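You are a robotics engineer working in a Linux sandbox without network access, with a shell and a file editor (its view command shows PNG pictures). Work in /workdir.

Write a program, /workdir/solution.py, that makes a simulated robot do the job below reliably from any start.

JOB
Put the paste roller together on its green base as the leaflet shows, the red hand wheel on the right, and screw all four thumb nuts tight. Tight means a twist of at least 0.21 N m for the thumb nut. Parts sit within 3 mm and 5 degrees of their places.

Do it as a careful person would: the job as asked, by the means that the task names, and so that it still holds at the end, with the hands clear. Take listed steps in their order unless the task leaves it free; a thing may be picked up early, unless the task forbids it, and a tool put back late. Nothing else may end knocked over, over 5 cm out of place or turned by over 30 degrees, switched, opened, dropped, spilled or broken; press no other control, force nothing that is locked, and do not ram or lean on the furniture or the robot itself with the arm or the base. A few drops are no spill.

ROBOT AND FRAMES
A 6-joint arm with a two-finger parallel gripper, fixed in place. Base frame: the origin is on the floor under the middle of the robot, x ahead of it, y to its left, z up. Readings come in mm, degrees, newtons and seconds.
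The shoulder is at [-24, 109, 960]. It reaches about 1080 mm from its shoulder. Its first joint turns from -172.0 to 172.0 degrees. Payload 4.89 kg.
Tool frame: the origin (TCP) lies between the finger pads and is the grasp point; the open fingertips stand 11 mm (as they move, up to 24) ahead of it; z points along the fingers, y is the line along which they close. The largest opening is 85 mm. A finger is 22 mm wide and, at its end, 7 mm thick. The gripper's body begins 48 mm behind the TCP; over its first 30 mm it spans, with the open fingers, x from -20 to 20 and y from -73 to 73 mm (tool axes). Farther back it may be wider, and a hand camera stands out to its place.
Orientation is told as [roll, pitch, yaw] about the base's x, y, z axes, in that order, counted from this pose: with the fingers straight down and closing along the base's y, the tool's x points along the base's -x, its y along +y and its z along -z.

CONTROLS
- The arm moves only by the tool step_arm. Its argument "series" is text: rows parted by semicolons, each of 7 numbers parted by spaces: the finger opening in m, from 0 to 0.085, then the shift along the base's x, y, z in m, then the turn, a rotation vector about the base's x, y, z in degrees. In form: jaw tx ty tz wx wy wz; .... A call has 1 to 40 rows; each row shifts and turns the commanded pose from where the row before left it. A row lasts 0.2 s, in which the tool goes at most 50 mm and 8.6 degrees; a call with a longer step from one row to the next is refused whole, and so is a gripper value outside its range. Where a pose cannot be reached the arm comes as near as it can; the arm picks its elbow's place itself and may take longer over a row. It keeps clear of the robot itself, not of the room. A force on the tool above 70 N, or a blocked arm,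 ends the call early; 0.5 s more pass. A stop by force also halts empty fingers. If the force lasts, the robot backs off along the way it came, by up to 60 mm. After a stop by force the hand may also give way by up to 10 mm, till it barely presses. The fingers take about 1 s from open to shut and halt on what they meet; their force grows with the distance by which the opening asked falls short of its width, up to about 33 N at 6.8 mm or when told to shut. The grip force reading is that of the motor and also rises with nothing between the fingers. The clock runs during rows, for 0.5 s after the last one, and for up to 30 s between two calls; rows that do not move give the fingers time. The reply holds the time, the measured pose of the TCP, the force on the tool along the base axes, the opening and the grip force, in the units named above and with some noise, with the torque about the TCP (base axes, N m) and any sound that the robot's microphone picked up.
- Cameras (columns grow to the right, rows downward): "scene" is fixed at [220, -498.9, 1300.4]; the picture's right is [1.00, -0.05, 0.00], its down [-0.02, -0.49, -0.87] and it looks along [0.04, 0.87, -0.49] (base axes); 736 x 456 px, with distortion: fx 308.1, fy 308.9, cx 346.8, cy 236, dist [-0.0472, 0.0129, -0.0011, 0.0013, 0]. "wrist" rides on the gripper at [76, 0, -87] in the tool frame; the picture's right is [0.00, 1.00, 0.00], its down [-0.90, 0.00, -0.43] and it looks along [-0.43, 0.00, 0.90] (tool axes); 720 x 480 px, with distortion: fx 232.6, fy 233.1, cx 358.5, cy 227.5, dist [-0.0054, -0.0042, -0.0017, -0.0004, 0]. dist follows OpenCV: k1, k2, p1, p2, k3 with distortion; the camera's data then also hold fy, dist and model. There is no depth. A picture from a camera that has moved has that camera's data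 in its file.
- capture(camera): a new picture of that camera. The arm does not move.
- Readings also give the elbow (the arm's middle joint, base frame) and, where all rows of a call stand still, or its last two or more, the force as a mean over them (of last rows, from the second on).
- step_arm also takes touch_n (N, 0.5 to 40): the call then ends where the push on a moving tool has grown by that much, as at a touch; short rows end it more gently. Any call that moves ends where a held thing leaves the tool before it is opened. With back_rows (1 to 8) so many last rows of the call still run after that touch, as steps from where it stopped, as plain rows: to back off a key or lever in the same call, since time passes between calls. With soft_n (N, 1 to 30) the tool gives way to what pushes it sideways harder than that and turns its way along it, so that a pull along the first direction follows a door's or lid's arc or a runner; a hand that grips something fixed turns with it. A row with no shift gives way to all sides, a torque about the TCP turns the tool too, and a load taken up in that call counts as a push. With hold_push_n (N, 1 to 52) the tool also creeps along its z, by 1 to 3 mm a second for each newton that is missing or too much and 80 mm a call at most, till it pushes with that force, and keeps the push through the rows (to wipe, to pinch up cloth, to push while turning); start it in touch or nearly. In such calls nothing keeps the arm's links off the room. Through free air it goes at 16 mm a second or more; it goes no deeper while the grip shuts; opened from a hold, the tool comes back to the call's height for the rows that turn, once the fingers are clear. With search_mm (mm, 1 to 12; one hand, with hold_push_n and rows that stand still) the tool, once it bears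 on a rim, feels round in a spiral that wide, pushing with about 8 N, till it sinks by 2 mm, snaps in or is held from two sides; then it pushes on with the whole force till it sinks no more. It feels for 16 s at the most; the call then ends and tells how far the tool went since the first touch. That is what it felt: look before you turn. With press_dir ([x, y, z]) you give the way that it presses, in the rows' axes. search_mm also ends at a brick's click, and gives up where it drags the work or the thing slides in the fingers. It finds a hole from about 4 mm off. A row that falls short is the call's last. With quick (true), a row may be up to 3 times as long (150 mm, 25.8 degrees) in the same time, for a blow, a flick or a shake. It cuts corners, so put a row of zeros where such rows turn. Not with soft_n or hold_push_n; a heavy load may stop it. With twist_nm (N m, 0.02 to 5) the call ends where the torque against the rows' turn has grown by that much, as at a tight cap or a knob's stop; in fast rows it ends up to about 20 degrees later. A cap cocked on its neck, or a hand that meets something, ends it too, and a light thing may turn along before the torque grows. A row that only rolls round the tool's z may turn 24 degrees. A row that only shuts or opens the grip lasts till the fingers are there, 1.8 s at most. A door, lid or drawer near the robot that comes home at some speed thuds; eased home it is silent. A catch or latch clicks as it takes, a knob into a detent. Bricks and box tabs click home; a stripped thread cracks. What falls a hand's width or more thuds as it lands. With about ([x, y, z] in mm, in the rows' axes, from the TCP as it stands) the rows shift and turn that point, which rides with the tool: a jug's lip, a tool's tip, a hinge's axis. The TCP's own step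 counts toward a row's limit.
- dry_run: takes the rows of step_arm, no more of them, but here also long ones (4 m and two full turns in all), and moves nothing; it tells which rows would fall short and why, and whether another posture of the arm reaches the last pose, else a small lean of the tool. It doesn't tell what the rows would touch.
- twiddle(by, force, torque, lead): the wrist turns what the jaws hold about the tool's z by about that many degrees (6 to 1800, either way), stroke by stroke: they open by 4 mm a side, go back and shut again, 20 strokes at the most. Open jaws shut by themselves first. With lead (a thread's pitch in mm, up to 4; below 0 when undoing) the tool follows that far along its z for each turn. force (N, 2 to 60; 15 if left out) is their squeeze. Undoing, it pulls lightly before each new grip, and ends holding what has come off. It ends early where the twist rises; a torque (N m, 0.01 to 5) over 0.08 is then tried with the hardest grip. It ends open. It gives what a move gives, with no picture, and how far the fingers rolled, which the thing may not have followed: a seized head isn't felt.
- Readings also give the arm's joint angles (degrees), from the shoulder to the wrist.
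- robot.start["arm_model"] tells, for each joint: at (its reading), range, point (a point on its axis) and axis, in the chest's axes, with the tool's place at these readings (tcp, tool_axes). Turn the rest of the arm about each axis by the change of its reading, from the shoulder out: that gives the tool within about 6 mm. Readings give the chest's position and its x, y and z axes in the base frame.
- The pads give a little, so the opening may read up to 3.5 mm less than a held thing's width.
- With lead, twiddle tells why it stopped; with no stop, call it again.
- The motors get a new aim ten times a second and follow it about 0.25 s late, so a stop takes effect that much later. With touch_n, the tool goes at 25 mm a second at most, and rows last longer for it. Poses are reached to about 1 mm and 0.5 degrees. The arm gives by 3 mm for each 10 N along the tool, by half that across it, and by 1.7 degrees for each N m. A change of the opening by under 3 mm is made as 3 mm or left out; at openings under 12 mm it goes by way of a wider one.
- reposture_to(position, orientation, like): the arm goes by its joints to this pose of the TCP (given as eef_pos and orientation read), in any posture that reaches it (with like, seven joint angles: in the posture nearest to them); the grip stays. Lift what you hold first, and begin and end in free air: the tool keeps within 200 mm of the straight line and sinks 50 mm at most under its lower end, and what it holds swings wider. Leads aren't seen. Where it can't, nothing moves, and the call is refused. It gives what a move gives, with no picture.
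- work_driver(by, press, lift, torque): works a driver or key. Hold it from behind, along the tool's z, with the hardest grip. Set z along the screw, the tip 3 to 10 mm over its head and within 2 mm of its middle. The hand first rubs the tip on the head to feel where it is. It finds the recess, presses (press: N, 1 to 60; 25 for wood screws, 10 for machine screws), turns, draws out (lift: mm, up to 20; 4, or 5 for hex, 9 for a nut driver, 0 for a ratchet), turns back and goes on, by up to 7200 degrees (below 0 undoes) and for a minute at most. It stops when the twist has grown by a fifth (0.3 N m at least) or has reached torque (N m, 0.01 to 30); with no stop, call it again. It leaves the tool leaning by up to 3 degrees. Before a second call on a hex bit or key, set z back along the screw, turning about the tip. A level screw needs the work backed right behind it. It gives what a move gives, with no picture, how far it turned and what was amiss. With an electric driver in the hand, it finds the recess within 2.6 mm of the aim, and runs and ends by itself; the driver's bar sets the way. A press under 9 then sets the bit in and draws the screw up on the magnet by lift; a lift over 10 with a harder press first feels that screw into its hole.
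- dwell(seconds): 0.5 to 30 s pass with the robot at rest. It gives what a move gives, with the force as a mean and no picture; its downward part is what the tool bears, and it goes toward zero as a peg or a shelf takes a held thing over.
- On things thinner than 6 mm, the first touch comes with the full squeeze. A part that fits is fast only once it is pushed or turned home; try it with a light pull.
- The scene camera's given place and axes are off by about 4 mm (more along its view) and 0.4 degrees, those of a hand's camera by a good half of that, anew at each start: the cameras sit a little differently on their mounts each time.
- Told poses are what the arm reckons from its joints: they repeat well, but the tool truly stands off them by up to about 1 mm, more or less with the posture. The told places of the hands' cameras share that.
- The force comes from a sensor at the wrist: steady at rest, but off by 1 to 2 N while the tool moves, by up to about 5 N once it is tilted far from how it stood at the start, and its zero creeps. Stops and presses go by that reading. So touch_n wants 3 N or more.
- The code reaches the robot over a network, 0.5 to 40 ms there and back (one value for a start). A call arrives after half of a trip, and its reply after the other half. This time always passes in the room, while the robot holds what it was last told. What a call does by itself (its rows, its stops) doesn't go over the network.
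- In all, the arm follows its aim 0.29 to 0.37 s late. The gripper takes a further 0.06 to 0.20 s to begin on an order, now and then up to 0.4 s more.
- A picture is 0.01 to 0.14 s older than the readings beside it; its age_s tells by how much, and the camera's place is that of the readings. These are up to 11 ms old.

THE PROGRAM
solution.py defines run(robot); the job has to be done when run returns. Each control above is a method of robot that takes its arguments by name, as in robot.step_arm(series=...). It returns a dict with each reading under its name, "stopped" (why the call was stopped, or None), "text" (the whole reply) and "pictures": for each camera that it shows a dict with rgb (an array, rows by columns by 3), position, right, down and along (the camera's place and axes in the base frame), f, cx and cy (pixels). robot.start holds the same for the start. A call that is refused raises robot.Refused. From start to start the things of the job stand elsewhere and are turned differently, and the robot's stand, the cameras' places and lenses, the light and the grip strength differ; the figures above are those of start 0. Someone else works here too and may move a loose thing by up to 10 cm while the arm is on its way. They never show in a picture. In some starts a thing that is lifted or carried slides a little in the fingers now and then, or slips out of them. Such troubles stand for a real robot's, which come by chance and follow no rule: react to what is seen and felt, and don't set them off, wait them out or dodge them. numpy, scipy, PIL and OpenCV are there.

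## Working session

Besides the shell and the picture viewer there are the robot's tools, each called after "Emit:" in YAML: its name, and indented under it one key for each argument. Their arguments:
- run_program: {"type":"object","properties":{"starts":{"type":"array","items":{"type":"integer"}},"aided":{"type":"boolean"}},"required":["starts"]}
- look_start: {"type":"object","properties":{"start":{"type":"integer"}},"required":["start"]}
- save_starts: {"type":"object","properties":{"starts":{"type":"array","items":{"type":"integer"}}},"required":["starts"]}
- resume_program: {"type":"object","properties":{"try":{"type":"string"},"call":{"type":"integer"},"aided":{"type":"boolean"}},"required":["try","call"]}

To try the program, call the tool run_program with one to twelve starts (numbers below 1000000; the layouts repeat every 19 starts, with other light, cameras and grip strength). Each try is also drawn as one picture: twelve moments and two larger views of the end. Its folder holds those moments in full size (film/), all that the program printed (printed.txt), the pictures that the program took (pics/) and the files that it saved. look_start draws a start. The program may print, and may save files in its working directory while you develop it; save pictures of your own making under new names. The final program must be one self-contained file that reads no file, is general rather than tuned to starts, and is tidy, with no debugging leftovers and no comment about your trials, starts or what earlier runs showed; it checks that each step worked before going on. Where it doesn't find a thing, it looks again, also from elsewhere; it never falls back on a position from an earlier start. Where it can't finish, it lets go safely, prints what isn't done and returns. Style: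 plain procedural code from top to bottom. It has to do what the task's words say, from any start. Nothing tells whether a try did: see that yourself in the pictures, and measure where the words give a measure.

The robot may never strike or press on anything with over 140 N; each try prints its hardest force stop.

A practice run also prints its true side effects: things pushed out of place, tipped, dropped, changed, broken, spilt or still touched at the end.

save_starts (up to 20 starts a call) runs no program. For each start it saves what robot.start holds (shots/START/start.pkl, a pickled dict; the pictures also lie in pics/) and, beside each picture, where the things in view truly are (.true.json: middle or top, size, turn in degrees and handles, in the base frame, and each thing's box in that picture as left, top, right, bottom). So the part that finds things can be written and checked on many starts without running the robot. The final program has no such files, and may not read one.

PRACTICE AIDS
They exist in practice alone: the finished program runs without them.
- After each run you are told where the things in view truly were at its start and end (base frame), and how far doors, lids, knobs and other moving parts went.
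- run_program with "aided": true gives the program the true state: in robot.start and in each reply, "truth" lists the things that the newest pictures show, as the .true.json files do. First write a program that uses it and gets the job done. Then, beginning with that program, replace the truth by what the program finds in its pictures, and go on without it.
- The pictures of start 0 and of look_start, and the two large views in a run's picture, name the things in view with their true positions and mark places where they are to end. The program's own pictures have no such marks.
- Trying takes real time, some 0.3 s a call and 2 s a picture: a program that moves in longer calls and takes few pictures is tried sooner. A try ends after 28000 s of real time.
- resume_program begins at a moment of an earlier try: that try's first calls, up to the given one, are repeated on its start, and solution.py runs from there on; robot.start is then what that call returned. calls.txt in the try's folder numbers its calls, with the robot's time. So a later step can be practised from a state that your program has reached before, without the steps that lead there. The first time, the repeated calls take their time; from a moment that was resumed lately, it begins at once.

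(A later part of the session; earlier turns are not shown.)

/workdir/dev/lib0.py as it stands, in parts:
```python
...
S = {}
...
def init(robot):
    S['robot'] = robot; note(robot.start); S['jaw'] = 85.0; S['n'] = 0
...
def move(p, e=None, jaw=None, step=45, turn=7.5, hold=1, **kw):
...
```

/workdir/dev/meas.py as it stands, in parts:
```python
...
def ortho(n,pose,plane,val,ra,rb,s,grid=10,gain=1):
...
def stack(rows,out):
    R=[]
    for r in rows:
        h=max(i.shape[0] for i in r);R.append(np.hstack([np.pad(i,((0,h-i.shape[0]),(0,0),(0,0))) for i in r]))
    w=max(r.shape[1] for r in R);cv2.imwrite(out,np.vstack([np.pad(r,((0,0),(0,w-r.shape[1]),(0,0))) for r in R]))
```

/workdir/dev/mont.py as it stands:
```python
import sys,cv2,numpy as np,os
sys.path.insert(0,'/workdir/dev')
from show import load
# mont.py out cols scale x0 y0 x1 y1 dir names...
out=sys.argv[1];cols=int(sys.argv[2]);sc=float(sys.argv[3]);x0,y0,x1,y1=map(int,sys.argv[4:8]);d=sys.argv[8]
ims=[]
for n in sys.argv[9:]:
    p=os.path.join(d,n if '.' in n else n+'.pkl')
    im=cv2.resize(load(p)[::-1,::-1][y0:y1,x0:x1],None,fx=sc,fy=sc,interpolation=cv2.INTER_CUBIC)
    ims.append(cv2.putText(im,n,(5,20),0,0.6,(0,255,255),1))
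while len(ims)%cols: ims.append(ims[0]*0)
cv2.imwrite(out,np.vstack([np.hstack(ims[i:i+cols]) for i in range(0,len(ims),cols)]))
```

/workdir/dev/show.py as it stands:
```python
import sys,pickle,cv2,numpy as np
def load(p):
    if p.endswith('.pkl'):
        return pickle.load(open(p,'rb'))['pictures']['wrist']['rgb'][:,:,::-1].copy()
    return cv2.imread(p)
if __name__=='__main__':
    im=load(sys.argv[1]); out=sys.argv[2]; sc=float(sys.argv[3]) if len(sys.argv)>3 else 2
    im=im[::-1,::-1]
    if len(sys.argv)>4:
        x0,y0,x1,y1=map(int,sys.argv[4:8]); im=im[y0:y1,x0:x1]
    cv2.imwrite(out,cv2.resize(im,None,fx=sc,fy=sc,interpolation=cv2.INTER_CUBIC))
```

```bash
cd /workdir; d=$(ls -d runs/*_start8 | tail -1); head -66 $d/printed.txt | paste - - | column -t -s$'\t' 2>/dev/null || head -66 $d/printed.txt | paste - -; tail -6 $d/printed.txt; python3 - $d <<'EOF'
import sys; sys.path.insert(0,'dev')
import meas
from meas import *
d=sys.argv[1]
def lv(n):
    r=pickle.load(open(f'{d}/{n}.pkl','rb'));P=r['pictures']['scene'];return dict(P,c=P['position'],R=np.c_[P['right'],P['down'],P['along']])
meas.loadv=lv
p=np.array([330,500,1190,0.])
stack([[ortho(n,p,'x',0,(-90,90),(-35,150),3,gain=2) for n in ('s85','s60','s40')],[ortho('s20',p,'x',0,(-70,70),(-35,150),3,gain=2),ortho('s0',p,'x',-85,(-70,70),(-35,150),3,gain=3),ortho('side',p,'x',0,(-130,70),(-35,150),3,gain=2)]],'v/m1.png')
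EOF
```

```text
big [ 0.2 -0.1 -0.5] [0. 0. 0.] [-0.5, 0.3, 0.3] 1.5	big [-0.2 -0.2  0.2] [0. 0. 0.] [0.8, 0.7, 0.2] 3.0
big [ 0.3 -0.1  0.1] [0. 0. 0.] [0.0, 0.8, 0.3] 4.5	big [ 0.5 -0.2  0.1] [0. 0. 0.] [0.0, 0.2, -0.2] 6.0
big [ 0.4 -0.3  0.3] [0. 0. 0.] [-0.1, 0.0, -0.3] 7.5	big [ 0.1 -0.2  0.1] [0. 0. 0.] [0.1, 0.3, 0.3] 9.0
x3 [ 0.2 -0.2  0. ] [0. 0. 0.] [0.0, 0.3, -0.1] 10.3	x3 [ 0.1 -0.2  0.1] [0. 0. 0.] [0.5, 0.1, -0.2] 11.7
x3 [ 0.3 -0.1 -0.1] [0. 0. 0.] [0.2, 0.6, -0.4] 12.9	x3 [0.1 0.  0.2] [0. 0. 0.] [0.2, 0.0, 0.2] 14.2
x3 [ 0.3 -0.3  0.1] [0. 0. 0.] [0.3, -0.3, 0.8] 15.6	x3 [ 0.  -0.3  0.1] [0. 0. 0.] [0.0, 0.1, 0.4] 16.9
x1 [ 0.2 -0.2  0. ] [0. 0. 0.] [-0.1, 0.4, 0.1] 18.1	x1 [ 0.1 -0.1  0.1] [0. 0. 0.] [-0.1, -0.1, -0.1] 19.4
x1 [ 0.3 -0.3  0.1] [0. 0. 0.] [-0.3, -0.1, 0.4] 20.8	x1 [ 0.1 -0.2  0.2] [0. 0. 0.] [0.1, -0.1, 0.1] 22.1
x1 [ 0.2 -0.1  0.2] [0. 0. 0.] [0.1, -0.1, -0.3] 23.4	x1 [ 0.2 -0.2  0.1] [0. 0. 0.] [0.2, 0.0, -0.2] 24.7
z5 [ 0.2 -0.4  0.3] [0. 0. 0.] [0.6, 0.2, 0.7] 26.0	z5 [ 0.2 -0.1  0.1] [0. 0. 0.] [0.5, 0.2, 0.5] 27.3
z5 [ 0.1 -0.1  0.4] [0. 0. 0.] [0.1, 0.1, -0.6] 28.6	z5 [ 0.3 -0.2  0.5] [0. 0. 0.] [-0.2, 0.1, -0.3] 29.9
z5 [ 0.2 -0.3  0.1] [0. 0. 0.] [0.0, -0.3, 0.2] 31.2	z5 [ 0.2 -0.1  0.3] [0. 0. 0.] [-0.1, 0.2, 0.1] 32.5
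z5+x.2 [0.2 0.  0.4] [0. 0. 0.] [0.4, 0.2, -0.2] 33.8	z5+x.2 [-0.3 -0.1  0.4] [0. 0. 0.] [0.1, 0.7, 0.5] 35.1
z5+x.2 [0.4 0.  0.3] [0. 0. 0.] [0.0, 0.0, 0.2] 36.4	z5+x.2 [ 0.4 -0.1  0.5] [0. 0. 0.] [0.0, 0.3, 0.2] 37.7
z5+x.2 [ 0.1 -0.1  0.3] [0. 0. 0.] [0.2, 0.4, -0.2] 39.0	z5+x.2 [ 0.1 -0.1  0.2] [0. 0. 0.] [0.0, -0.1, 0.2] 40.3
big,z [ 0.4 -0.1  0.2] [0. 0. 0.] [0.0, -0.3, 0.2] 42.2	big,z [ 0.3  0.3 -0.1] [0. 0. 0.] [-0.3, -0.1, 0.1] 44.1
big,z [ 0.5 -0.1  0.4] [0. 0. 0.] [-0.1, 0.2, -0.2] 46.0	big,z [0.3 0.1 0.3] [0. 0. 0.] [-0.1, 0.2, 0.0] 47.9
big,z [0.2 0.1 0. ] [0. 0. 0.] [-0.4, 0.2, 0.1] 49.8	big,z [0. 0. 0.] [0. 0. 0.] [0.0, -0.3, 0.3] 51.7
taper [-0.3 -0.1  0.4] [-0.2  0.2 -0.3] [-0.3, -0.3, -0.1] 54.2	taper [0.2 0.6 0.2] [0.  0.  0.1] [0.0, 0.2, 0.0] 56.7
taper [ 0.  -0.2  0.8] [-0.2  0.2 -0.2] [-0.2, -0.1, -0.3] 59.2	taper [0.6 0.1 0. ] [0.1 0.  0.2] [0.1, -0.1, -0.3] 61.7
taper [-0.2 -0.1  0.3] [-0.1  0.2 -0.1] [0.0, 0.1, -0.1] 64.2	taper [0.3 0.3 0.1] [ 0.1 -0.1  0.1] [0.2, 0.4, -0.3] 66.7
yaw5 [0.3 0.4 0.1] [ 0.1 -0.1 -0.1] [-0.3, 0.8, -0.5] 68.0	yaw5 [0.3 0.4 0.1] [ 0.1 -0.1  0.1] [0.3, 0.4, -0.3] 69.3
yaw5 [0.3 0.4 0.1] [ 0.1 -0.1 -0.1] [0.3, -0.1, -0.6] 70.6	yaw5 [0.3 0.4 0.1] [ 0.1 -0.1  0.1] [-0.2, 0.2, 0.1] 71.9
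yaw5 [0.3 0.4 0.1] [ 0.1 -0.1 -0.1] [0.0, 0.3, 0.1] 73.2	yaw5 [0.3 0.4 0. ] [ 0.1 -0.1  0.1] [0.3, 0.1, 0.4] 74.5
z5+yaw.1 [0.1 0.4 0.3] [ 0.1 -0.1  0. ] [-0.2, 0.2, -0.4] 75.8	z5+yaw.1 [0.1 0.2 0.3] [ 0.1 -0.1 -0.1] [-0.5, -0.2, -0.4] 77.1
z5+yaw.1 [0.2 0.5 0.3] [ 0.1 -0.1 -0.2] [0.3, 0.1, -0.5] 78.4	z5+yaw.1 [0.3 0.5 0.3] [ 0.1 -0.1 -0.3] [-0.2, 0.4, -0.3] 79.7
z5+yaw.1 [0.  0.4 0.5] [ 0.1 -0.1  0.1] [-0.2, 0.4, 0.1] 81.0	z5+yaw.1 [0.2 0.3 0.3] [ 0.1 -0.1  0. ] [-0.3, 0.0, -0.1] 82.3
z touch [0.4 0.3 0.2] [ 0.1 -0.1  0. ] [-0.4, -0.1, 0.5] 84.2	z touch [ 0.3  0.5 -0.1] [ 0.1 -0.1  0. ] [-0.7, 0.0, 0.0] 86.1
z touch [ 0.3  0.4 -0.5] [ 0.1 -0.1  0. ] [0.4, 0.2, 0.5] 88.0	z touch [0.1 0.6 0.2] [ 0.1 -0.1  0. ] [0.2, -0.1, 0.0] 89.9
z soft [-0.1  0.5 -0.2] [ 0.1 -0.1  0. ] [-0.1, 0.4, -0.3] 91.8	z soft [ 0.  -0.1 -0.1] [ 0.1 -0.1  0. ] [-0.8, 0.2, 0.0] 93.7
z soft [-0.1  0.  -0.2] [ 0.1 -0.1  0. ] [-0.2, 0.0, -0.2] 95.6	z soft [ 0.  -0.2  0. ] [ 0.1 -0.1  0. ] [-0.7, 0.4, 0.2] 97.5
z1 [0.1 0.  0.1] [ 0.1 -0.1  0. ] [0.2, 0.0, -0.3] 99.4	z1 [ 0.  -0.1  0.2] [ 0.1 -0.1  0. ] [-0.1, 0.1, -0.5] 101.3
z1 [0. 0. 0.] [ 0.1 -0.1  0. ] [-0.2, 0.5, -0.2] 103.2	z1 [-0.2 -0.1  0.1] [ 0.1 -0.1  0. ] [-0.1, 0.1, 0.1] 105.1
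move [ 330  500 1190] [0. 0. 0.] -> [330.4, 499.9, 1190.4] [-0.1, 0.1, 0.1] F[0.0, 0.1, 0.1] T[-0.01, -0.01, 0.0] w85.1 f0.2 None
move [ 330  500 1190] [0. 0. 0.] -> [330.2, 500.1, 1189.5] [-0.1, 0.2, 0.1] F[-0.5, 0.4, 0.2] T[-0.05, -0.09, 0.0] w60.5 f0.0 None
move [ 330  500 1190] [0. 0. 0.] -> [330.2, 500.1, 1190.5] [-0.1, -0.3, -0.2] F[-0.3, 0.1, -0.1] T[0.01, -0.05, -0.01] w40.5 f0.1 None
move [ 330  500 1190] [0. 0. 0.] -> [329.5, 500.0, 1189.6] [-0.1, 0.2, -0.2] F[0.0, -0.2, 0.1] T[0.04, -0.02, -0.01] w20.5 f0.1 None
move [ 330  500 1190] [0. 0. 0.] -> [330.3, 499.7, 1190.4] [0.4, 0.1, 0.3] F[0.0, 0.0, 0.1] T[0.02, -0.01, -0.01] w0.0 f32.8 None
move [ 330  500 1190] [ 0.  0. 90.] -> [330.3, 499.6, 1190.2] [0.0, -0.2, 89.8] F[-0.3, -0.5, 0.2] T[0.08, -0.05, 0.0] w40.0 f0.1 None
```

View /workdir/v/m1.png

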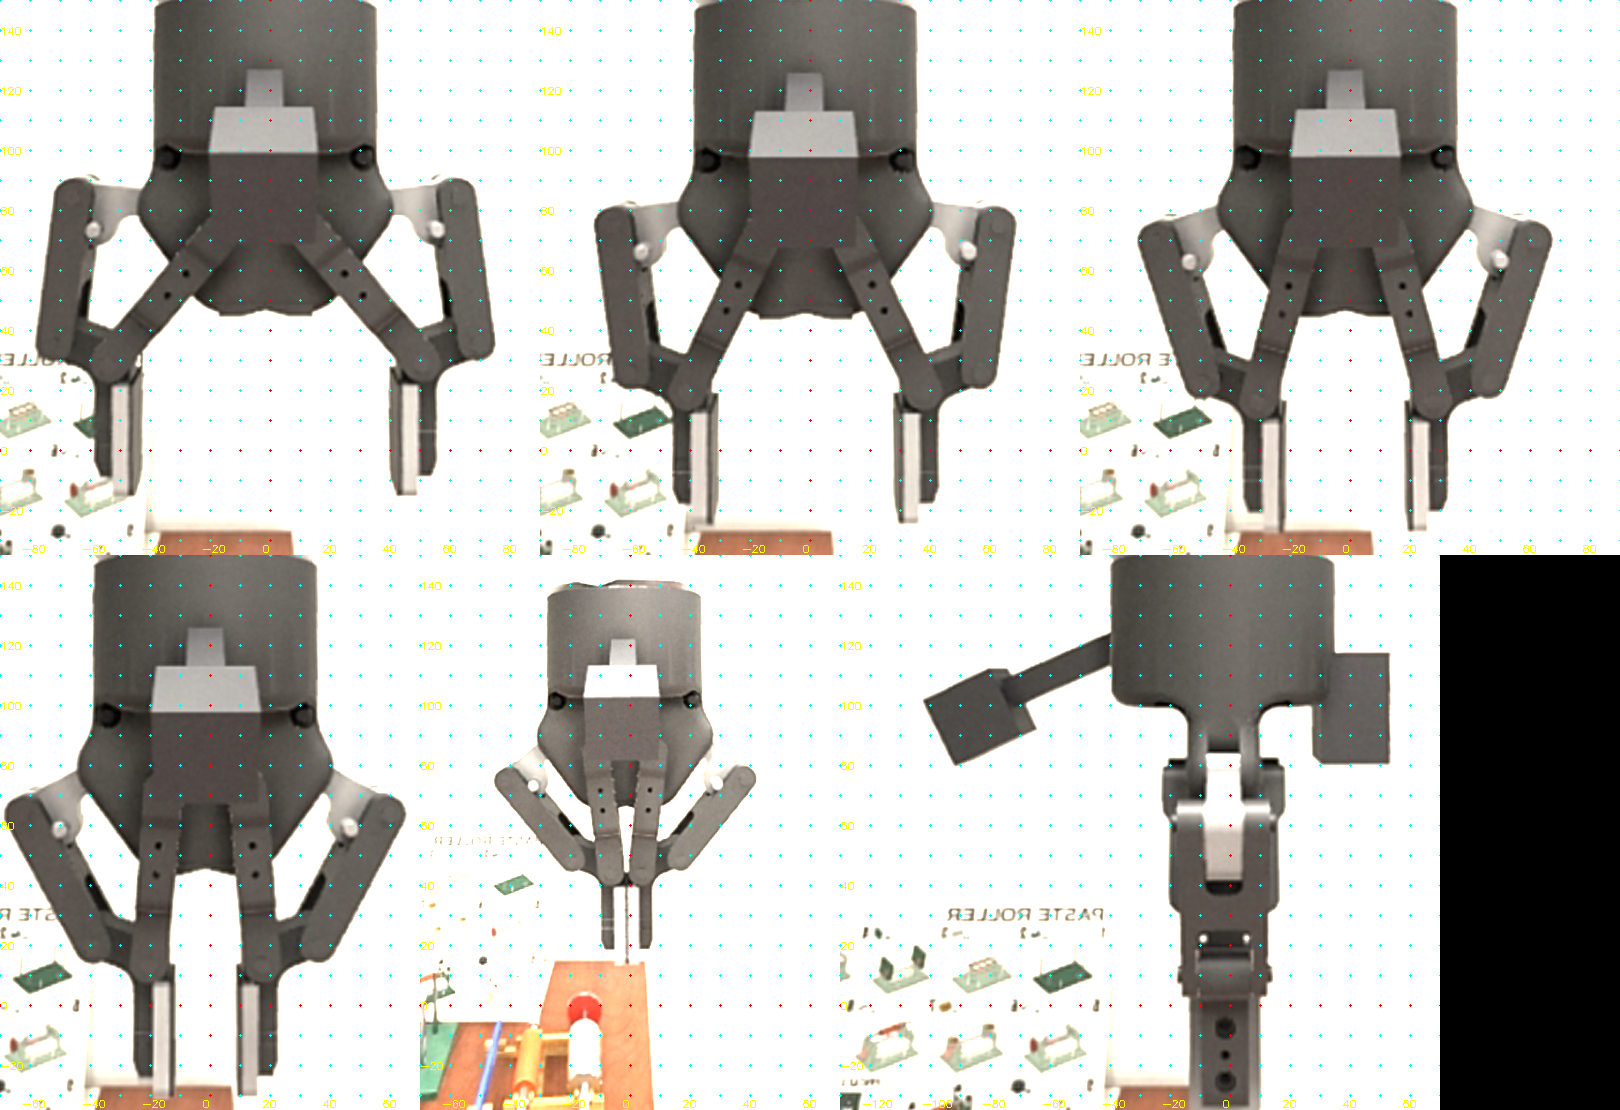

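```bash
cd /workdir
cat dev/lib0.py > solution.py; cat >> solution.py <<'EOF'
def run(robot):
    import io, contextlib
    init(robot)
    log = []
    def v(p, e):
        with contextlib.redirect_stdout(io.StringIO()):
            r1 = move(p, e, hold=3)
        S['p'] = np.array(p, float); S['e'] = np.array(e, float)
        r = robot.capture(camera='wrist')
        r['last'] = r1; r['cmd'] = (p, e); r['after'] = robot.dwell(seconds=0.5); log.append(r)
        return r
    r = v([700, 100, 1150], (0, 0, 0))
    b = [t for t in r['truth'] if 'base' in t['name']][0]['centre']
    for x, y, z, e in [(-170, 260, 1000, (0, 0, 0)), (40, 260, 1000, (0, 0, 0)), (0, 30, 930, (0, 0, 90)), (50, 0, 940, (0, 15, 0)), (-20, 0, 940, (0, -15, 0)), (0, -30, 930, (0, 0, -90)), (60, -260, 1000, (0, 0, 0)), (-60, -330, 1000, (0, 0, 0)), (-170, -220, 1000, (0, 0, 0)), (-150, 0, 1000, (0, 0, 0))]:
        v([b[0] + x, b[1] + y, z], e)
    pickle.dump(log, open('survey.pkl', 'wb'))
EOF
```

```text
(no output)
```

Emit:
run_program:
  starts: [0,2,5,6,9,10,11,12,14,15,17,18]
  aided: true

```text
start 0: the program ran to its end; ended at 44 s after 33 calls; force stops 0; side effects: none; picture: runs/008_start0/film.png
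truly, at the start (base frame, mm): paste roller base middle [788.0, 159.0, 804.0], turned -93.0 degrees; side cheek middle [760.0, -13.0, 781.0], turned -83.0 degrees; bearing block middle [671.0, 119.0, 753.0], turned -89.0 degrees; bridge middle [658.0, -208.0, 746.0], turned 52.0 degrees; side cheek middle [738.0, -90.0, 781.0], turned -75.0 degrees; bearing block middle [640.0, 35.0, 753.0], turned 165.0 degrees; bridge middle [571.0, -62.0, 746.0], turned -108.0 degrees; paste trough middle [631.0, 228.0, 754.0], turned 101.0 degrees; feed plate middle [832.0, -218.0, 753.0], turned 173.0 degrees; paste drum middle [736.0, 470.0, 772.0], turned -8.0 degrees; rubber roller middle [717.0, 396.0, 772.0], turned -8.0 degrees; scraper middle [710.0, 343.0, 762.0], turned -8.0 degrees; thumb nut middle [518.0, 326.0, 747.0], turned -81.0 degrees; thumb nut middle [537.0, 189.0, 747.0], turned 14.0 degrees; thumb nut middle [617.0, 99.0, 747.0], turned -128.0 degrees; thumb nut middle [580.0, 35.0, 747.0], turned 49.0 degrees
truly, at the end (base frame, mm): paste roller base middle [788.0, 159.0, 804.0], turned -93.0 degrees; side cheek middle [760.0, -13.0, 781.0], turned -83.0 degrees; bearing block middle [671.0, 119.0, 753.0], turned -89.0 degrees; bridge middle [658.0, -208.0, 746.0], turned 52.0 degrees; side cheek middle [738.0, -90.0, 781.0], turned -75.0 degrees; bearing block middle [640.0, 35.0, 753.0], turned 165.0 degrees; bridge middle [571.0, -62.0, 746.0], turned -108.0 degrees; paste trough middle [631.0, 228.0, 754.0], turned 101.0 degrees; feed plate middle [832.0, -218.0, 753.0], turned 173.0 degrees; paste drum middle [736.0, 470.0, 772.0], turned -8.0 degrees; rubber roller middle [717.0, 396.0, 772.0], turned -8.0 degrees; scraper middle [710.0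, 343.0, 762.0], turned -8.0 degrees; thumb nut middle [518.0, 326.0, 747.0], turned -81.0 degrees; thumb nut middle [537.0, 189.0, 747.0], turned 14.0 degrees; thumb nut middle [617.0, 99.0, 747.0], turned -128.0 degrees; thumb nut middle [580.0, 35.0, 747.0], turned 49.0 degrees

start 2: the program ran to its end; ended at 42 s after 33 calls; force stops 0; side effects: none; picture: runs/008_start2/film.png
truly, at the start (base frame, mm): paste roller base middle [734.0, 167.0, 804.0], turned -86.0 degrees; side cheek middle [699.0, -56.0, 781.0], turned -174.0 degrees; bearing block middle [507.0, -120.0, 753.0], turned 16.0 degrees; bridge middle [562.0, -57.0, 746.0], turned -81.0 degrees; side cheek middle [799.0, -153.0, 781.0], turned 70.0 degrees; bearing block middle [476.0, 254.0, 753.0], turned 99.0 degrees; bridge middle [610.0, -143.0, 746.0], turned -96.0 degrees; paste trough middle [572.0, 176.0, 754.0], turned -93.0 degrees; feed plate middle [574.0, -250.0, 753.0], turned 13.0 degrees; paste drum middle [669.0, 470.0, 772.0], turned -4.0 degrees; rubber roller middle [655.0, 395.0, 772.0], turned -4.0 degrees; scraper middle [651.0, 341.0, 762.0], turned -4.0 degrees; thumb nut middle [537.0, 285.0, 747.0], turned -136.0 degrees; thumb nut middle [479.0, 178.0, 747.0], turned -170.0 degrees; thumb nut middle [495.0, 2.0, 747.0], turned -28.0 degrees; thumb nut middle [612.0, 27.0, 747.0], turned -177.0 degrees
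truly, at the end (base frame, mm): paste roller base middle [734.0, 167.0, 804.0], turned -86.0 degrees; side cheek middle [699.0, -56.0, 781.0], turned -174.0 degrees; bearing block middle [507.0, -120.0, 753.0], turned 16.0 degrees; bridge middle [562.0, -57.0, 746.0], turned -81.0 degrees; side cheek middle [799.0, -153.0, 781.0], turned 70.0 degrees; bearing block middle [476.0, 254.0, 753.0], turned 99.0 degrees; bridge middle [610.0, -143.0, 746.0], turned -96.0 degrees; paste trough middle [572.0, 176.0, 754.0], turned -93.0 degrees; feed plate middle [574.0, -250.0, 753.0], turned 13.0 degrees; paste drum middle [669.0, 470.0, 772.0], turned -4.0 degrees; rubber roller middle [655.0, 395.0, 772.0], turned -4.0 degrees; scraper middle [651.0, 341.0, 762.0], turned -4.0 degrees; thumb nut middle [537.0, 285.0, 747.0], turned -136.0 degrees; thumb nut middle [479.0, 178.0, 747.0], turned -170.0 degrees; thumb nut middle [495.0, 2.0, 747.0], turned -28.0 degrees; thumb nut middle [612.0, 27.0, 747.0], turned -177.0 degrees

start 5: the program ran to its end; ended at 43 s after 33 calls; force stops 0; side effects: none; picture: runs/008_start5/film.png
truly, at the start (base frame, mm): paste roller base middle [727.0, 126.0, 804.0], turned -88.0 degrees; side cheek middle [750.0, -42.0, 781.0], turned -90.0 degrees; bearing block middle [505.0, -71.0, 753.0], turned -131.0 degrees; bridge middle [620.0, -67.0, 746.0], turned 83.0 degrees; side cheek middle [833.0, -122.0, 781.0], turned -89.0 degrees; bearing block middle [576.0, -7.0, 753.0], turned -141.0 degrees; bridge middle [850.0, -194.0, 746.0], turned 84.0 degrees; paste trough middle [586.0, 210.0, 754.0], turned -95.0 degrees; feed plate middle [654.0, -187.0, 753.0], turned -5.0 degrees; paste drum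 middle [716.0, 452.0, 772.0], turned -10.0 degrees; rubber roller middle [694.0, 378.0, 772.0], turned -10.0 degrees; scraper middle [532.0, 400.0, 752.0], turned 85.0 degrees; thumb nut middle [495.0, 255.0, 747.0], turned -64.0 degrees; thumb nut middle [487.0, 143.0, 747.0], turned 75.0 degrees; thumb nut middle [557.0, 90.0, 747.0], turned 83.0 degrees; thumb nut middle [503.0, -16.0, 747.0], turned 116.0 degrees
truly, at the end (base frame, mm): paste roller base middle [727.0, 126.0, 804.0], turned -88.0 degrees; side cheek middle [750.0, -42.0, 781.0], turned -90.0 degrees; bearing block middle [505.0, -71.0, 753.0], turned -131.0 degrees; bridge middle [620.0, -67.0, 746.0], turned 83.0 degrees; side cheek middle [833.0, -122.0, 781.0], turned -89.0 degrees; bearing block middle [576.0, -7.0, 753.0], turned -141.0 degrees; bridge middle [850.0, -194.0, 746.0], turned 84.0 degrees; paste trough middle [586.0, 210.0, 754.0], turned -95.0 degrees; feed plate middle [654.0, -187.0, 753.0], turned -5.0 degrees; paste drum middle [716.0, 452.0, 772.0], turned -10.0 degrees; rubber roller middle [694.0, 378.0, 772.0], turned -10.0 degrees; scraper middle [532.0, 400.0, 752.0], turned 85.0 degrees; thumb nut middle [495.0, 255.0, 747.0], turned -64.0 degrees; thumb nut middle [487.0, 143.0, 747.0], turned 75.0 degrees; thumb nut middle [557.0, 90.0, 747.0], turned 83.0 degrees; thumb nut middle [503.0, -16.0, 747.0], turned 116.0 degrees

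start 6: the program ran to its end; ended at 43 s after 33 calls; force stops 0; side effects: none; picture: runs/008_start6/film.png
truly, at the start (base frame, mm): paste roller base middle [929.0, 64.0, 804.0], turned -94.0 degrees; side cheek middle [964.0, -143.0, 781.0], turned -91.0 degrees; bearing block middle [692.0, -60.0, 753.0], turned 176.0 degrees; bridge middle [782.0, -44.0, 746.0], turned 14.0 degrees; side cheek middle [946.0, -219.0, 781.0], turned -94.0 degrees; bearing block middle [659.0, 153.0, 753.0], turned -178.0 degrees; bridge middle [807.0, -194.0, 746.0], turned -55.0 degrees; paste trough middle [778.0, 104.0, 754.0], turned -88.0 degrees; feed plate middle [794.0, -330.0, 753.0], turned 20.0 degrees; paste drum middle [856.0, 365.0, 772.0], turned -3.0 degrees; rubber roller middle [845.0, 289.0, 772.0], turned -3.0 degrees; scraper middle [842.0, 236.0, 762.0], turned -3.0 degrees; thumb nut middle [711.0, 165.0, 747.0], turned 42.0 degrees; thumb nut middle [714.0, 101.0, 747.0], turned -86.0 degrees; thumb nut middle [707.0, 44.0, 747.0], turned -82.0 degrees; thumb nut middle [712.0, -126.0, 747.0], turned -88.0 degrees
truly, at the end (base frame, mm): paste roller base middle [929.0, 64.0, 804.0], turned -94.0 degrees; side cheek middle [964.0, -143.0, 781.0], turned -91.0 degrees; bearing block middle [692.0, -60.0, 753.0], turned 176.0 degrees; bridge middle [782.0, -44.0, 746.0], turned 14.0 degrees; side cheek middle [946.0, -219.0, 781.0], turned -94.0 degrees; bearing block middle [659.0, 153.0, 753.0], turned -178.0 degrees; bridge middle [807.0, -194.0, 746.0], turned -55.0 degrees; paste trough middle [778.0, 104.0, 754.0], turned -88.0 degrees; feed plate middle [794.0, -330.0, 753.0], turned 20.0 degrees; paste drum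 middle [856.0, 365.0, 772.0], turned -3.0 degrees; rubber roller middle [845.0, 289.0, 772.0], turned -3.0 degrees; scraper middle [842.0, 236.0, 762.0], turned -3.0 degrees; thumb nut middle [711.0, 165.0, 747.0], turned 42.0 degrees; thumb nut middle [714.0, 101.0, 747.0], turned -86.0 degrees; thumb nut middle [707.0, 44.0, 747.0], turned -82.0 degrees; thumb nut middle [712.0, -126.0, 747.0], turned -88.0 degrees

start 9: the program ran to its end; ended at 44 s after 33 calls; force stops 0; side effects: none; picture: runs/008_start9/film.png
truly, at the start (base frame, mm): paste roller base middle [830.0, 54.0, 804.0], turned -87.0 degrees; side cheek middle [887.0, -169.0, 781.0], turned -153.0 degrees; bearing block middle [646.0, -75.0, 753.0], turned -145.0 degrees; bridge middle [644.0, -215.0, 746.0], turned 3.0 degrees; side cheek middle [561.0, -156.0, 781.0], turned -1.0 degrees; bearing block middle [566.0, 270.0, 753.0], turned 76.0 degrees; bridge middle [789.0, -164.0, 746.0], turned -24.0 degrees; paste trough middle [675.0, 94.0, 754.0], turned -95.0 degrees; feed plate middle [795.0, -281.0, 753.0], turned 2.0 degrees; paste drum middle [789.0, 356.0, 772.0], turned 9.0 degrees; rubber roller middle [792.0, 280.0, 772.0], turned 9.0 degrees; scraper middle [801.0, 227.0, 762.0], turned 9.0 degrees; thumb nut middle [647.0, 236.0, 747.0], turned -85.0 degrees; thumb nut middle [576.0, 152.0, 747.0], turned -39.0 degrees; thumb nut middle [699.0, -14.0, 747.0], turned 167.0 degrees; thumb nut middle [557.0, 41.0, 747.0], turned 19.0 degrees
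truly, at the end (base frame, mm): paste roller base middle [830.0, 54.0, 804.0], turned -87.0 degrees; side cheek middle [887.0, -169.0, 781.0], turned -153.0 degrees; bearing block middle [646.0, -75.0, 753.0], turned -145.0 degrees; bridge middle [644.0, -215.0, 746.0], turned 3.0 degrees; side cheek middle [561.0, -156.0, 781.0], turned -1.0 degrees; bearing block middle [566.0, 270.0, 753.0], turned 76.0 degrees; bridge middle [789.0, -164.0, 746.0], turned -24.0 degrees; paste trough middle [675.0, 94.0, 754.0], turned -95.0 degrees; feed plate middle [795.0, -281.0, 753.0], turned 2.0 degrees; paste drum middle [789.0, 356.0, 772.0], turned 9.0 degrees; rubber roller middle [792.0, 280.0, 772.0], turned 9.0 degrees; scraper middle [801.0, 227.0, 762.0], turned 9.0 degrees; thumb nut middle [647.0, 236.0, 747.0], turned -85.0 degrees; thumb nut middle [576.0, 152.0, 747.0], turned -39.0 degrees; thumb nut middle [699.0, -14.0, 747.0], turned 167.0 degrees; thumb nut middle [557.0, 41.0, 747.0], turned 19.0 degrees

start 10: the program ran to its end; ended at 42 s after 33 calls; force stops 0; side effects: none; picture: runs/008_start10/film.png
truly, at the start (base frame, mm): paste roller base middle [786.0, 65.0, 804.0], turned -88.0 degrees; side cheek middle [858.0, -282.0, 781.0], turned 95.0 degrees; bearing block middle [837.0, -177.0, 753.0], turned -17.0 degrees; bridge middle [724.0, -109.0, 746.0], turned -92.0 degrees; side cheek middle [619.0, -18.0, 781.0], turned -84.0 degrees; bearing block middle [866.0, -115.0, 753.0], turned -78.0 degrees; bridge middle [663.0, -212.0, 746.0], turned -83.0 degrees; paste trough middle [645.0, 107.0, 754.0], turned -80.0 degrees; feed plate middle [637.0, -302.0, 753.0], turned 13.0 degrees; paste drum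 middle [775.0, 361.0, 772.0], turned -8.0 degrees; rubber roller middle [755.0, 287.0, 772.0], turned -8.0 degrees; scraper middle [576.0, 294.0, 752.0], turned 77.0 degrees; thumb nut middle [544.0, 125.0, 747.0], turned 25.0 degrees; thumb nut middle [564.0, 54.0, 747.0], turned -31.0 degrees; thumb nut middle [613.0, -161.0, 747.0], turned -165.0 degrees; thumb nut middle [530.0, -4.0, 747.0], turned 102.0 degrees
truly, at the end (base frame, mm): paste roller base middle [786.0, 65.0, 804.0], turned -88.0 degrees; side cheek middle [858.0, -282.0, 781.0], turned 95.0 degrees; bearing block middle [837.0, -177.0, 753.0], turned -17.0 degrees; bridge middle [724.0, -109.0, 746.0], turned -92.0 degrees; side cheek middle [619.0, -18.0, 781.0], turned -84.0 degrees; bearing block middle [866.0, -115.0, 753.0], turned -78.0 degrees; bridge middle [663.0, -212.0, 746.0], turned -83.0 degrees; paste trough middle [645.0, 107.0, 754.0], turned -80.0 degrees; feed plate middle [637.0, -302.0, 753.0], turned 13.0 degrees; paste drum middle [775.0, 361.0, 772.0], turned -8.0 degrees; rubber roller middle [755.0, 287.0, 772.0], turned -8.0 degrees; scraper middle [576.0, 294.0, 752.0], turned 77.0 degrees; thumb nut middle [544.0, 125.0, 747.0], turned 25.0 degrees; thumb nut middle [564.0, 54.0, 747.0], turned -31.0 degrees; thumb nut middle [613.0, -161.0, 747.0], turned -165.0 degrees; thumb nut middle [530.0, -4.0, 747.0], turned 102.0 degrees

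start 11: the program ran to its end; ended at 42 s after 33 calls; force stops 0; side effects: none; picture: runs/008_start11/film.png
truly, at the start (base frame, mm): paste roller base middle [933.0, 47.0, 804.0], turned -85.0 degrees; side cheek middle [955.0, -134.0, 781.0], turned -73.0 degrees; bearing block middle [832.0, -219.0, 753.0], turned -8.0 degrees; bridge middle [747.0, -68.0, 746.0], turned -84.0 degrees; side cheek middle [921.0, -207.0, 781.0], turned -100.0 degrees; bearing block middle [701.0, 56.0, 753.0], turned -46.0 degrees; bridge middle [786.0, -132.0, 746.0], turned -113.0 degrees; paste trough middle [771.0, 72.0, 754.0], turned -95.0 degrees; feed plate middle [972.0, -339.0, 753.0], turned -4.0 degrees; paste drum middle [906.0, 353.0, 772.0], turned -10.0 degrees; rubber roller middle [884.0, 279.0, 772.0], turned -10.0 degrees; scraper middle [874.0, 227.0, 762.0], turned -10.0 degrees; thumb nut middle [703.0, 200.0, 747.0], turned 93.0 degrees; thumb nut middle [698.0, 137.0, 747.0], turned 169.0 degrees; thumb nut middle [687.0, 0.0, 747.0], turned -17.0 degrees; thumb nut middle [695.0, -177.0, 747.0], turned 9.0 degrees
truly, at the end (base frame, mm): paste roller base middle [933.0, 47.0, 804.0], turned -85.0 degrees; side cheek middle [955.0, -134.0, 781.0], turned -73.0 degrees; bearing block middle [832.0, -219.0, 753.0], turned -8.0 degrees; bridge middle [747.0, -68.0, 746.0], turned -84.0 degrees; side cheek middle [921.0, -207.0, 781.0], turned -100.0 degrees; bearing block middle [701.0, 56.0, 753.0], turned -46.0 degrees; bridge middle [786.0, -132.0, 746.0], turned -113.0 degrees; paste trough middle [771.0, 72.0, 754.0], turned -95.0 degrees; feed plate middle [972.0, -339.0, 753.0], turned -4.0 degrees; paste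 drum middle [906.0, 353.0, 772.0], turned -10.0 degrees; rubber roller middle [884.0, 279.0, 772.0], turned -10.0 degrees; scraper middle [874.0, 227.0, 762.0], turned -10.0 degrees; thumb nut middle [703.0, 200.0, 747.0], turned 93.0 degrees; thumb nut middle [698.0, 137.0, 747.0], turned 169.0 degrees; thumb nut middle [687.0, 0.0, 747.0], turned -17.0 degrees; thumb nut middle [695.0, -177.0, 747.0], turned 9.0 degrees

start 12: the program ran to its end; ended at 43 s after 33 calls; force stops 0; side effects: none; picture: runs/008_start12/film.png
truly, at the start (base frame, mm): paste roller base middle [764.0, 242.0, 804.0], turned -95.0 degrees; side cheek middle [806.0, 45.0, 781.0], turned -101.0 degrees; bearing block middle [644.0, 39.0, 753.0], turned -11.0 degrees; bridge middle [707.0, -4.0, 746.0], turned 17.0 degrees; side cheek middle [846.0, -79.0, 781.0], turned 32.0 degrees; bearing block middle [635.0, 177.0, 753.0], turned 150.0 degrees; bridge middle [581.0, 29.0, 746.0], turned 6.0 degrees; paste trough middle [626.0, 296.0, 754.0], turned -95.0 degrees; feed plate middle [651.0, -134.0, 753.0], turned -161.0 degrees; paste drum middle [656.0, 575.0, 772.0], turned 3.0 degrees; rubber roller middle [652.0, 499.0, 772.0], turned 3.0 degrees; scraper middle [654.0, 445.0, 762.0], turned 3.0 degrees; thumb nut middle [550.0, 391.0, 747.0], turned -26.0 degrees; thumb nut middle [540.0, 266.0, 747.0], turned -89.0 degrees; thumb nut middle [556.0, 218.0, 747.0], turned -87.0 degrees; thumb nut middle [596.0, 113.0, 747.0], turned 93.0 degrees
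truly, at the end (base frame, mm): paste roller base middle [764.0, 242.0, 804.0], turned -95.0 degrees; side cheek middle [806.0, 45.0, 781.0], turned -101.0 degrees; bearing block middle [644.0, 39.0, 753.0], turned -11.0 degrees; bridge middle [707.0, -4.0, 746.0], turned 17.0 degrees; side cheek middle [846.0, -79.0, 781.0], turned 32.0 degrees; bearing block middle [635.0, 177.0, 753.0], turned 150.0 degrees; bridge middle [581.0, 29.0, 746.0], turned 6.0 degrees; paste trough middle [626.0, 296.0, 754.0], turned -95.0 degrees; feed plate middle [651.0, -134.0, 753.0], turned -161.0 degrees; paste drum middle [656.0, 575.0, 772.0], turned 3.0 degrees; rubber roller middle [652.0, 499.0, 772.0], turned 3.0 degrees; scraper middle [654.0, 445.0, 762.0], turned 3.0 degrees; thumb nut middle [550.0, 391.0, 747.0], turned -26.0 degrees; thumb nut middle [540.0, 266.0, 747.0], turned -89.0 degrees; thumb nut middle [556.0, 218.0, 747.0], turned -87.0 degrees; thumb nut middle [596.0, 113.0, 747.0], turned 93.0 degrees

start 14: the program ran to its end; ended at 43 s after 33 calls; force stops 0; side effects: none; picture: runs/008_start14/film.png
truly, at the start (base frame, mm): paste roller base middle [862.0, 159.0, 804.0], turned -94.0 degrees; side cheek middle [905.0, -47.0, 781.0], turned -91.0 degrees; bearing block middle [687.0, -129.0, 753.0], turned -55.0 degrees; bridge middle [772.0, -30.0, 746.0], turned 108.0 degrees; side cheek middle [1011.0, -156.0, 781.0], turned 166.0 degrees; bearing block middle [637.0, -40.0, 753.0], turned -120.0 degrees; bridge middle [898.0, -106.0, 746.0], turned -108.0 degrees; paste trough middle [725.0, 212.0, 754.0], turned -90.0 degrees; feed plate middle [803.0, -215.0, 753.0], turned -11.0 degrees; paste drum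 middle [857.0, 452.0, 772.0], turned -1.0 degrees; rubber roller middle [847.0, 376.0, 772.0], turned -1.0 degrees; scraper middle [847.0, 322.0, 762.0], turned -1.0 degrees; thumb nut middle [655.0, 311.0, 747.0], turned -108.0 degrees; thumb nut middle [647.0, 160.0, 747.0], turned 28.0 degrees; thumb nut middle [718.0, 98.0, 747.0], turned -145.0 degrees; thumb nut middle [798.0, -117.0, 747.0], turned -16.0 degrees
truly, at the end (base frame, mm): paste roller base middle [862.0, 159.0, 804.0], turned -94.0 degrees; side cheek middle [905.0, -47.0, 781.0], turned -91.0 degrees; bearing block middle [687.0, -129.0, 753.0], turned -55.0 degrees; bridge middle [772.0, -30.0, 746.0], turned 108.0 degrees; side cheek middle [1011.0, -156.0, 781.0], turned 166.0 degrees; bearing block middle [637.0, -40.0, 753.0], turned -120.0 degrees; bridge middle [898.0, -106.0, 746.0], turned -108.0 degrees; paste trough middle [725.0, 212.0, 754.0], turned -90.0 degrees; feed plate middle [803.0, -215.0, 753.0], turned -11.0 degrees; paste drum middle [857.0, 452.0, 772.0], turned -1.0 degrees; rubber roller middle [847.0, 376.0, 772.0], turned -1.0 degrees; scraper middle [847.0, 322.0, 762.0], turned -1.0 degrees; thumb nut middle [655.0, 311.0, 747.0], turned -108.0 degrees; thumb nut middle [647.0, 160.0, 747.0], turned 28.0 degrees; thumb nut middle [718.0, 98.0, 747.0], turned -145.0 degrees; thumb nut middle [798.0, -117.0, 747.0], turned -16.0 degrees

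start 15: the program ran to its end; ended at 42 s after 33 calls; force stops 0; side effects: none; picture: runs/008_start15/film.png
truly, at the start (base frame, mm): paste roller base middle [767.0, 40.0, 804.0], turned -90.0 degrees; side cheek middle [741.0, -189.0, 781.0], turned -90.0 degrees; bearing block middle [636.0, -18.0, 753.0], turned -117.0 degrees; bridge middle [676.0, -138.0, 746.0], turned -93.0 degrees; side cheek middle [652.0, -371.0, 781.0], turned 102.0 degrees; bearing block middle [654.0, -85.0, 753.0], turned 50.0 degrees; bridge middle [558.0, -264.0, 746.0], turned -70.0 degrees; paste trough middle [629.0, 100.0, 754.0], turned -90.0 degrees; feed plate middle [756.0, -282.0, 753.0], turned 6.0 degrees; paste drum middle [715.0, 330.0, 772.0], turned 3.0 degrees; rubber roller middle [711.0, 253.0, 772.0], turned 3.0 degrees; scraper middle [713.0, 200.0, 762.0], turned 3.0 degrees; thumb nut middle [559.0, 193.0, 747.0], turned 24.0 degrees; thumb nut middle [532.0, 60.0, 747.0], turned -30.0 degrees; thumb nut middle [574.0, -59.0, 747.0], turned 83.0 degrees; thumb nut middle [544.0, -4.0, 747.0], turned 43.0 degrees
truly, at the end (base frame, mm): paste roller base middle [767.0, 40.0, 804.0], turned -90.0 degrees; side cheek middle [741.0, -189.0, 781.0], turned -90.0 degrees; bearing block middle [636.0, -18.0, 753.0], turned -117.0 degrees; bridge middle [676.0, -138.0, 746.0], turned -93.0 degrees; side cheek middle [652.0, -371.0, 781.0], turned 102.0 degrees; bearing block middle [654.0, -85.0, 753.0], turned 50.0 degrees; bridge middle [558.0, -264.0, 746.0], turned -70.0 degrees; paste trough middle [629.0, 100.0, 754.0], turned -90.0 degrees; feed plate middle [756.0, -282.0, 753.0], turned 6.0 degrees; paste drum middle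 [715.0, 330.0, 772.0], turned 3.0 degrees; rubber roller middle [711.0, 253.0, 772.0], turned 3.0 degrees; scraper middle [713.0, 200.0, 762.0], turned 3.0 degrees; thumb nut middle [559.0, 193.0, 747.0], turned 24.0 degrees; thumb nut middle [532.0, 60.0, 747.0], turned -30.0 degrees; thumb nut middle [574.0, -59.0, 747.0], turned 83.0 degrees; thumb nut middle [544.0, -4.0, 747.0], turned 43.0 degrees

start 17: the program ran to its end; ended at 43 s after 33 calls; force stops 0; side effects: none; picture: runs/008_start17/film.png
truly, at the start (base frame, mm): paste roller base middle [907.0, 169.0, 804.0], turned -89.0 degrees; side cheek middle [915.0, -41.0, 781.0], turned 85.0 degrees; bearing block middle [686.0, -36.0, 753.0], turned 98.0 degrees; bridge middle [858.0, 6.0, 746.0], turned -88.0 degrees; side cheek middle [957.0, -99.0, 781.0], turned -86.0 degrees; bearing block middle [700.0, -95.0, 753.0], turned -113.0 degrees; bridge middle [790.0, -84.0, 746.0], turned -121.0 degrees; paste trough middle [771.0, 213.0, 754.0], turned -85.0 degrees; feed plate middle [857.0, -237.0, 753.0], turned 19.0 degrees; paste drum middle [869.0, 459.0, 772.0], turned 0.0 degrees; rubber roller middle [861.0, 383.0, 772.0], turned 0.0 degrees; scraper middle [861.0, 329.0, 762.0], turned 0.0 degrees; thumb nut middle [702.0, 333.0, 747.0], turned 176.0 degrees; thumb nut middle [703.0, 193.0, 747.0], turned 77.0 degrees; thumb nut middle [758.0, 52.0, 747.0], turned 68.0 degrees; thumb nut middle [692.0, 51.0, 747.0], turned 104.0 degrees
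truly, at the end (base frame, mm): paste roller base middle [907.0, 169.0, 804.0], turned -89.0 degrees; side cheek middle [915.0, -41.0, 781.0], turned 85.0 degrees; bearing block middle [686.0, -36.0, 753.0], turned 98.0 degrees; bridge middle [858.0, 6.0, 746.0], turned -88.0 degrees; side cheek middle [957.0, -99.0, 781.0], turned -86.0 degrees; bearing block middle [700.0, -95.0, 753.0], turned -113.0 degrees; bridge middle [790.0, -84.0, 746.0], turned -121.0 degrees; paste trough middle [771.0, 213.0, 754.0], turned -85.0 degrees; feed plate middle [857.0, -237.0, 753.0], turned 19.0 degrees; paste drum middle [869.0, 459.0, 772.0], turned 0.0 degrees; rubber roller middle [861.0, 383.0, 772.0], turned 0.0 degrees; scraper middle [861.0, 329.0, 762.0], turned 0.0 degrees; thumb nut middle [702.0, 333.0, 747.0], turned 176.0 degrees; thumb nut middle [703.0, 193.0, 747.0], turned 77.0 degrees; thumb nut middle [758.0, 52.0, 747.0], turned 68.0 degrees; thumb nut middle [692.0, 51.0, 747.0], turned 104.0 degrees

start 18: the program ran to its end; ended at 43 s after 33 calls; force stops 0; side effects: none; picture: runs/008_start18/film.png
truly, at the start (base frame, mm): paste roller base middle [822.0, 101.0, 804.0], turned -93.0 degrees; side cheek middle [819.0, -127.0, 781.0], turned -44.0 degrees; bearing block middle [699.0, -46.0, 753.0], turned -96.0 degrees; bridge middle [629.0, -114.0, 746.0], turned -96.0 degrees; side cheek middle [951.0, -217.0, 781.0], turned -164.0 degrees; bearing block middle [687.0, 4.0, 753.0], turned -54.0 degrees; bridge middle [695.0, -158.0, 746.0], turned -90.0 degrees; paste trough middle [693.0, 147.0, 754.0], turned -90.0 degrees; feed plate middle [715.0, -246.0, 753.0], turned 16.0 degrees; paste drum middle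 [777.0, 411.0, 772.0], turned -6.0 degrees; rubber roller middle [761.0, 337.0, 772.0], turned -6.0 degrees; scraper middle [755.0, 283.0, 762.0], turned -6.0 degrees; thumb nut middle [615.0, 277.0, 747.0], turned 29.0 degrees; thumb nut middle [590.0, 108.0, 747.0], turned 28.0 degrees; thumb nut middle [619.0, 36.0, 747.0], turned 64.0 degrees; thumb nut middle [598.0, -58.0, 747.0], turned 102.0 degrees
truly, at the end (base frame, mm): paste roller base middle [822.0, 101.0, 804.0], turned -93.0 degrees; side cheek middle [819.0, -127.0, 781.0], turned -44.0 degrees; bearing block middle [699.0, -46.0, 753.0], turned -96.0 degrees; bridge middle [629.0, -114.0, 746.0], turned -96.0 degrees; side cheek middle [951.0, -217.0, 781.0], turned -164.0 degrees; bearing block middle [687.0, 4.0, 753.0], turned -54.0 degrees; bridge middle [695.0, -158.0, 746.0], turned -90.0 degrees; paste trough middle [693.0, 147.0, 754.0], turned -90.0 degrees; feed plate middle [715.0, -246.0, 753.0], turned 16.0 degrees; paste drum middle [777.0, 411.0, 772.0], turned -6.0 degrees; rubber roller middle [761.0, 337.0, 772.0], turned -6.0 degrees; scraper middle [755.0, 283.0, 762.0], turned -6.0 degrees; thumb nut middle [615.0, 277.0, 747.0], turned 29.0 degrees; thumb nut middle [590.0, 108.0, 747.0], turned 28.0 degrees; thumb nut middle [619.0, 36.0, 747.0], turned 64.0 degrees; thumb nut middle [598.0, -58.0, 747.0], turned 102.0 degrees
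```

```bash
cd /workdir; python3 - <<'EOF'
import pickle,glob,numpy as np
np.set_printoptions(precision=2,suppress=True,linewidth=160)
for k,f in enumerate(sorted(glob.glob('runs/*/survey.pkl'))):
    L=pickle.load(open(f,'rb'))
    E=np.array([np.r_[np.subtract(r['last']['eef_pos'],r['cmd'][0]),np.subtract(r['last']['orientation'],r['cmd'][1]),np.subtract(r['after']['eef_pos'],r['last']['eef_pos'])] for r in L])
    print(f,np.median(E,0)[:6],np.median(abs(E-np.median(E,0)),0)*1.5,abs(E).max())
    if k==0: print(E)
EOF
```

```text
runs/008_start0/survey.pkl [-0.8 -1.  -0.5  0.1  0.   0. ] [0.3  0.3  0.45 0.   0.15 0.   0.   0.15 0.  ] 1.6000000000000014
[[-0.8 -0.3 -0.5  0.1 -0.1  0.   0.  -0.1  0. ]
 [-0.8 -0.8 -1.1  0.1  0.   0.   0.  -0.1  0. ]
 [-0.8 -1.  -1.3  0.1 -0.1  0.   0.   0.1  0.1]
 [-0.3 -1.2 -0.3  0.  -0.1  0.   0.   0.1 -0.1]
 [-0.6 -1.1  0.   0.1 -0.1 -0.2  0.   0.1  0. ]
 [-0.1 -1.  -0.2  0.2 -0.1 -0.2  0.   0.  -0.1]
 [-1.  -0.9 -0.2  0.2  0.   0.1  0.   0.   0. ]
 [-1.3 -1.4 -0.8  0.1  0.   0.   0.   0.1  0. ]
 [-1.1 -1.2 -1.   0.1  0.1  0.   0.   0.   0.1]
 [-1.2 -1.6 -0.8  0.1  0.1  0.   0.1  0.   0. ]
 [-0.7 -0.9 -0.5  0.1  0.1  0.  -0.1 -0.1  0. ]]
runs/008_start10/survey.pkl [-0.5 -0.5  0.   0.   0.   0. ] [0.6  0.3  0.15 0.15 0.   0.   0.   0.   0.  ] 1.2000000000000455
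runs/008_start11/survey.pkl [-94.2   0.2  -0.7  -0.8  -0.9   3.3] [1.05 0.3  0.9  1.05 0.3  0.3  0.   0.   0.15] 95.29999999999995
runs/008_start12/survey.pkl [-22.6  -0.9  -0.9   0.2  -0.2   0. ] [0.75 0.45 0.15 0.3  0.   0.15 0.15 0.   0.  ] 23.200000000000045
runs/008_start14/survey.pkl [-70.6  -1.1  -0.4   0.2   0.    0.1] [0.75 0.6  0.3  0.15 0.15 0.3  0.   0.   0.  ] 71.5
runs/008_start15/survey.pkl [-0.3 -0.4  0.4  0.1  0.   0. ] [0.45 0.45 0.3  0.15 0.   0.15 0.   0.   0.  ] 1.8999999999999773
runs/008_start17/survey.pkl [-120.7   -0.6   -0.3    0.2   -0.1    0. ] [0.75 0.3  0.3  0.15 0.15 0.   0.   0.   0.  ] 121.5
runs/008_start18/survey.pkl [-0.9 -0.3  0.2 -0.1  0.   0. ] [0.45 0.3  0.6  0.15 0.15 0.   0.   0.15 0.  ] 1.3999999999999773
runs/008_start2/survey.pkl [-0.2 -0.5 -0.5 -0.1  0.   0.1] [0.6  0.6  0.45 0.   0.15 0.15 0.   0.15 0.15] 1.2999999999999545
runs/008_start5/survey.pkl [-0.2 -0.1  0.2  0.  -0.1  0. ] [0.6  0.3  0.45 0.15 0.   0.15 0.15 0.   0.  ] 1.2000000000000455
runs/008_start6/survey.pkl [-93.8  -0.3   0.4   0.1  -0.1   0. ] [0.6  0.3  0.15 0.15 0.15 0.15 0.   0.15 0.  ] 94.70000000000005
runs/008_start9/survey.pkl [-0.7  0.  -0.6  0.   0.   0.1] [0.45 0.15 0.   0.15 0.15 0.15 0.   0.15 0.15] 1.3999999999999773
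```

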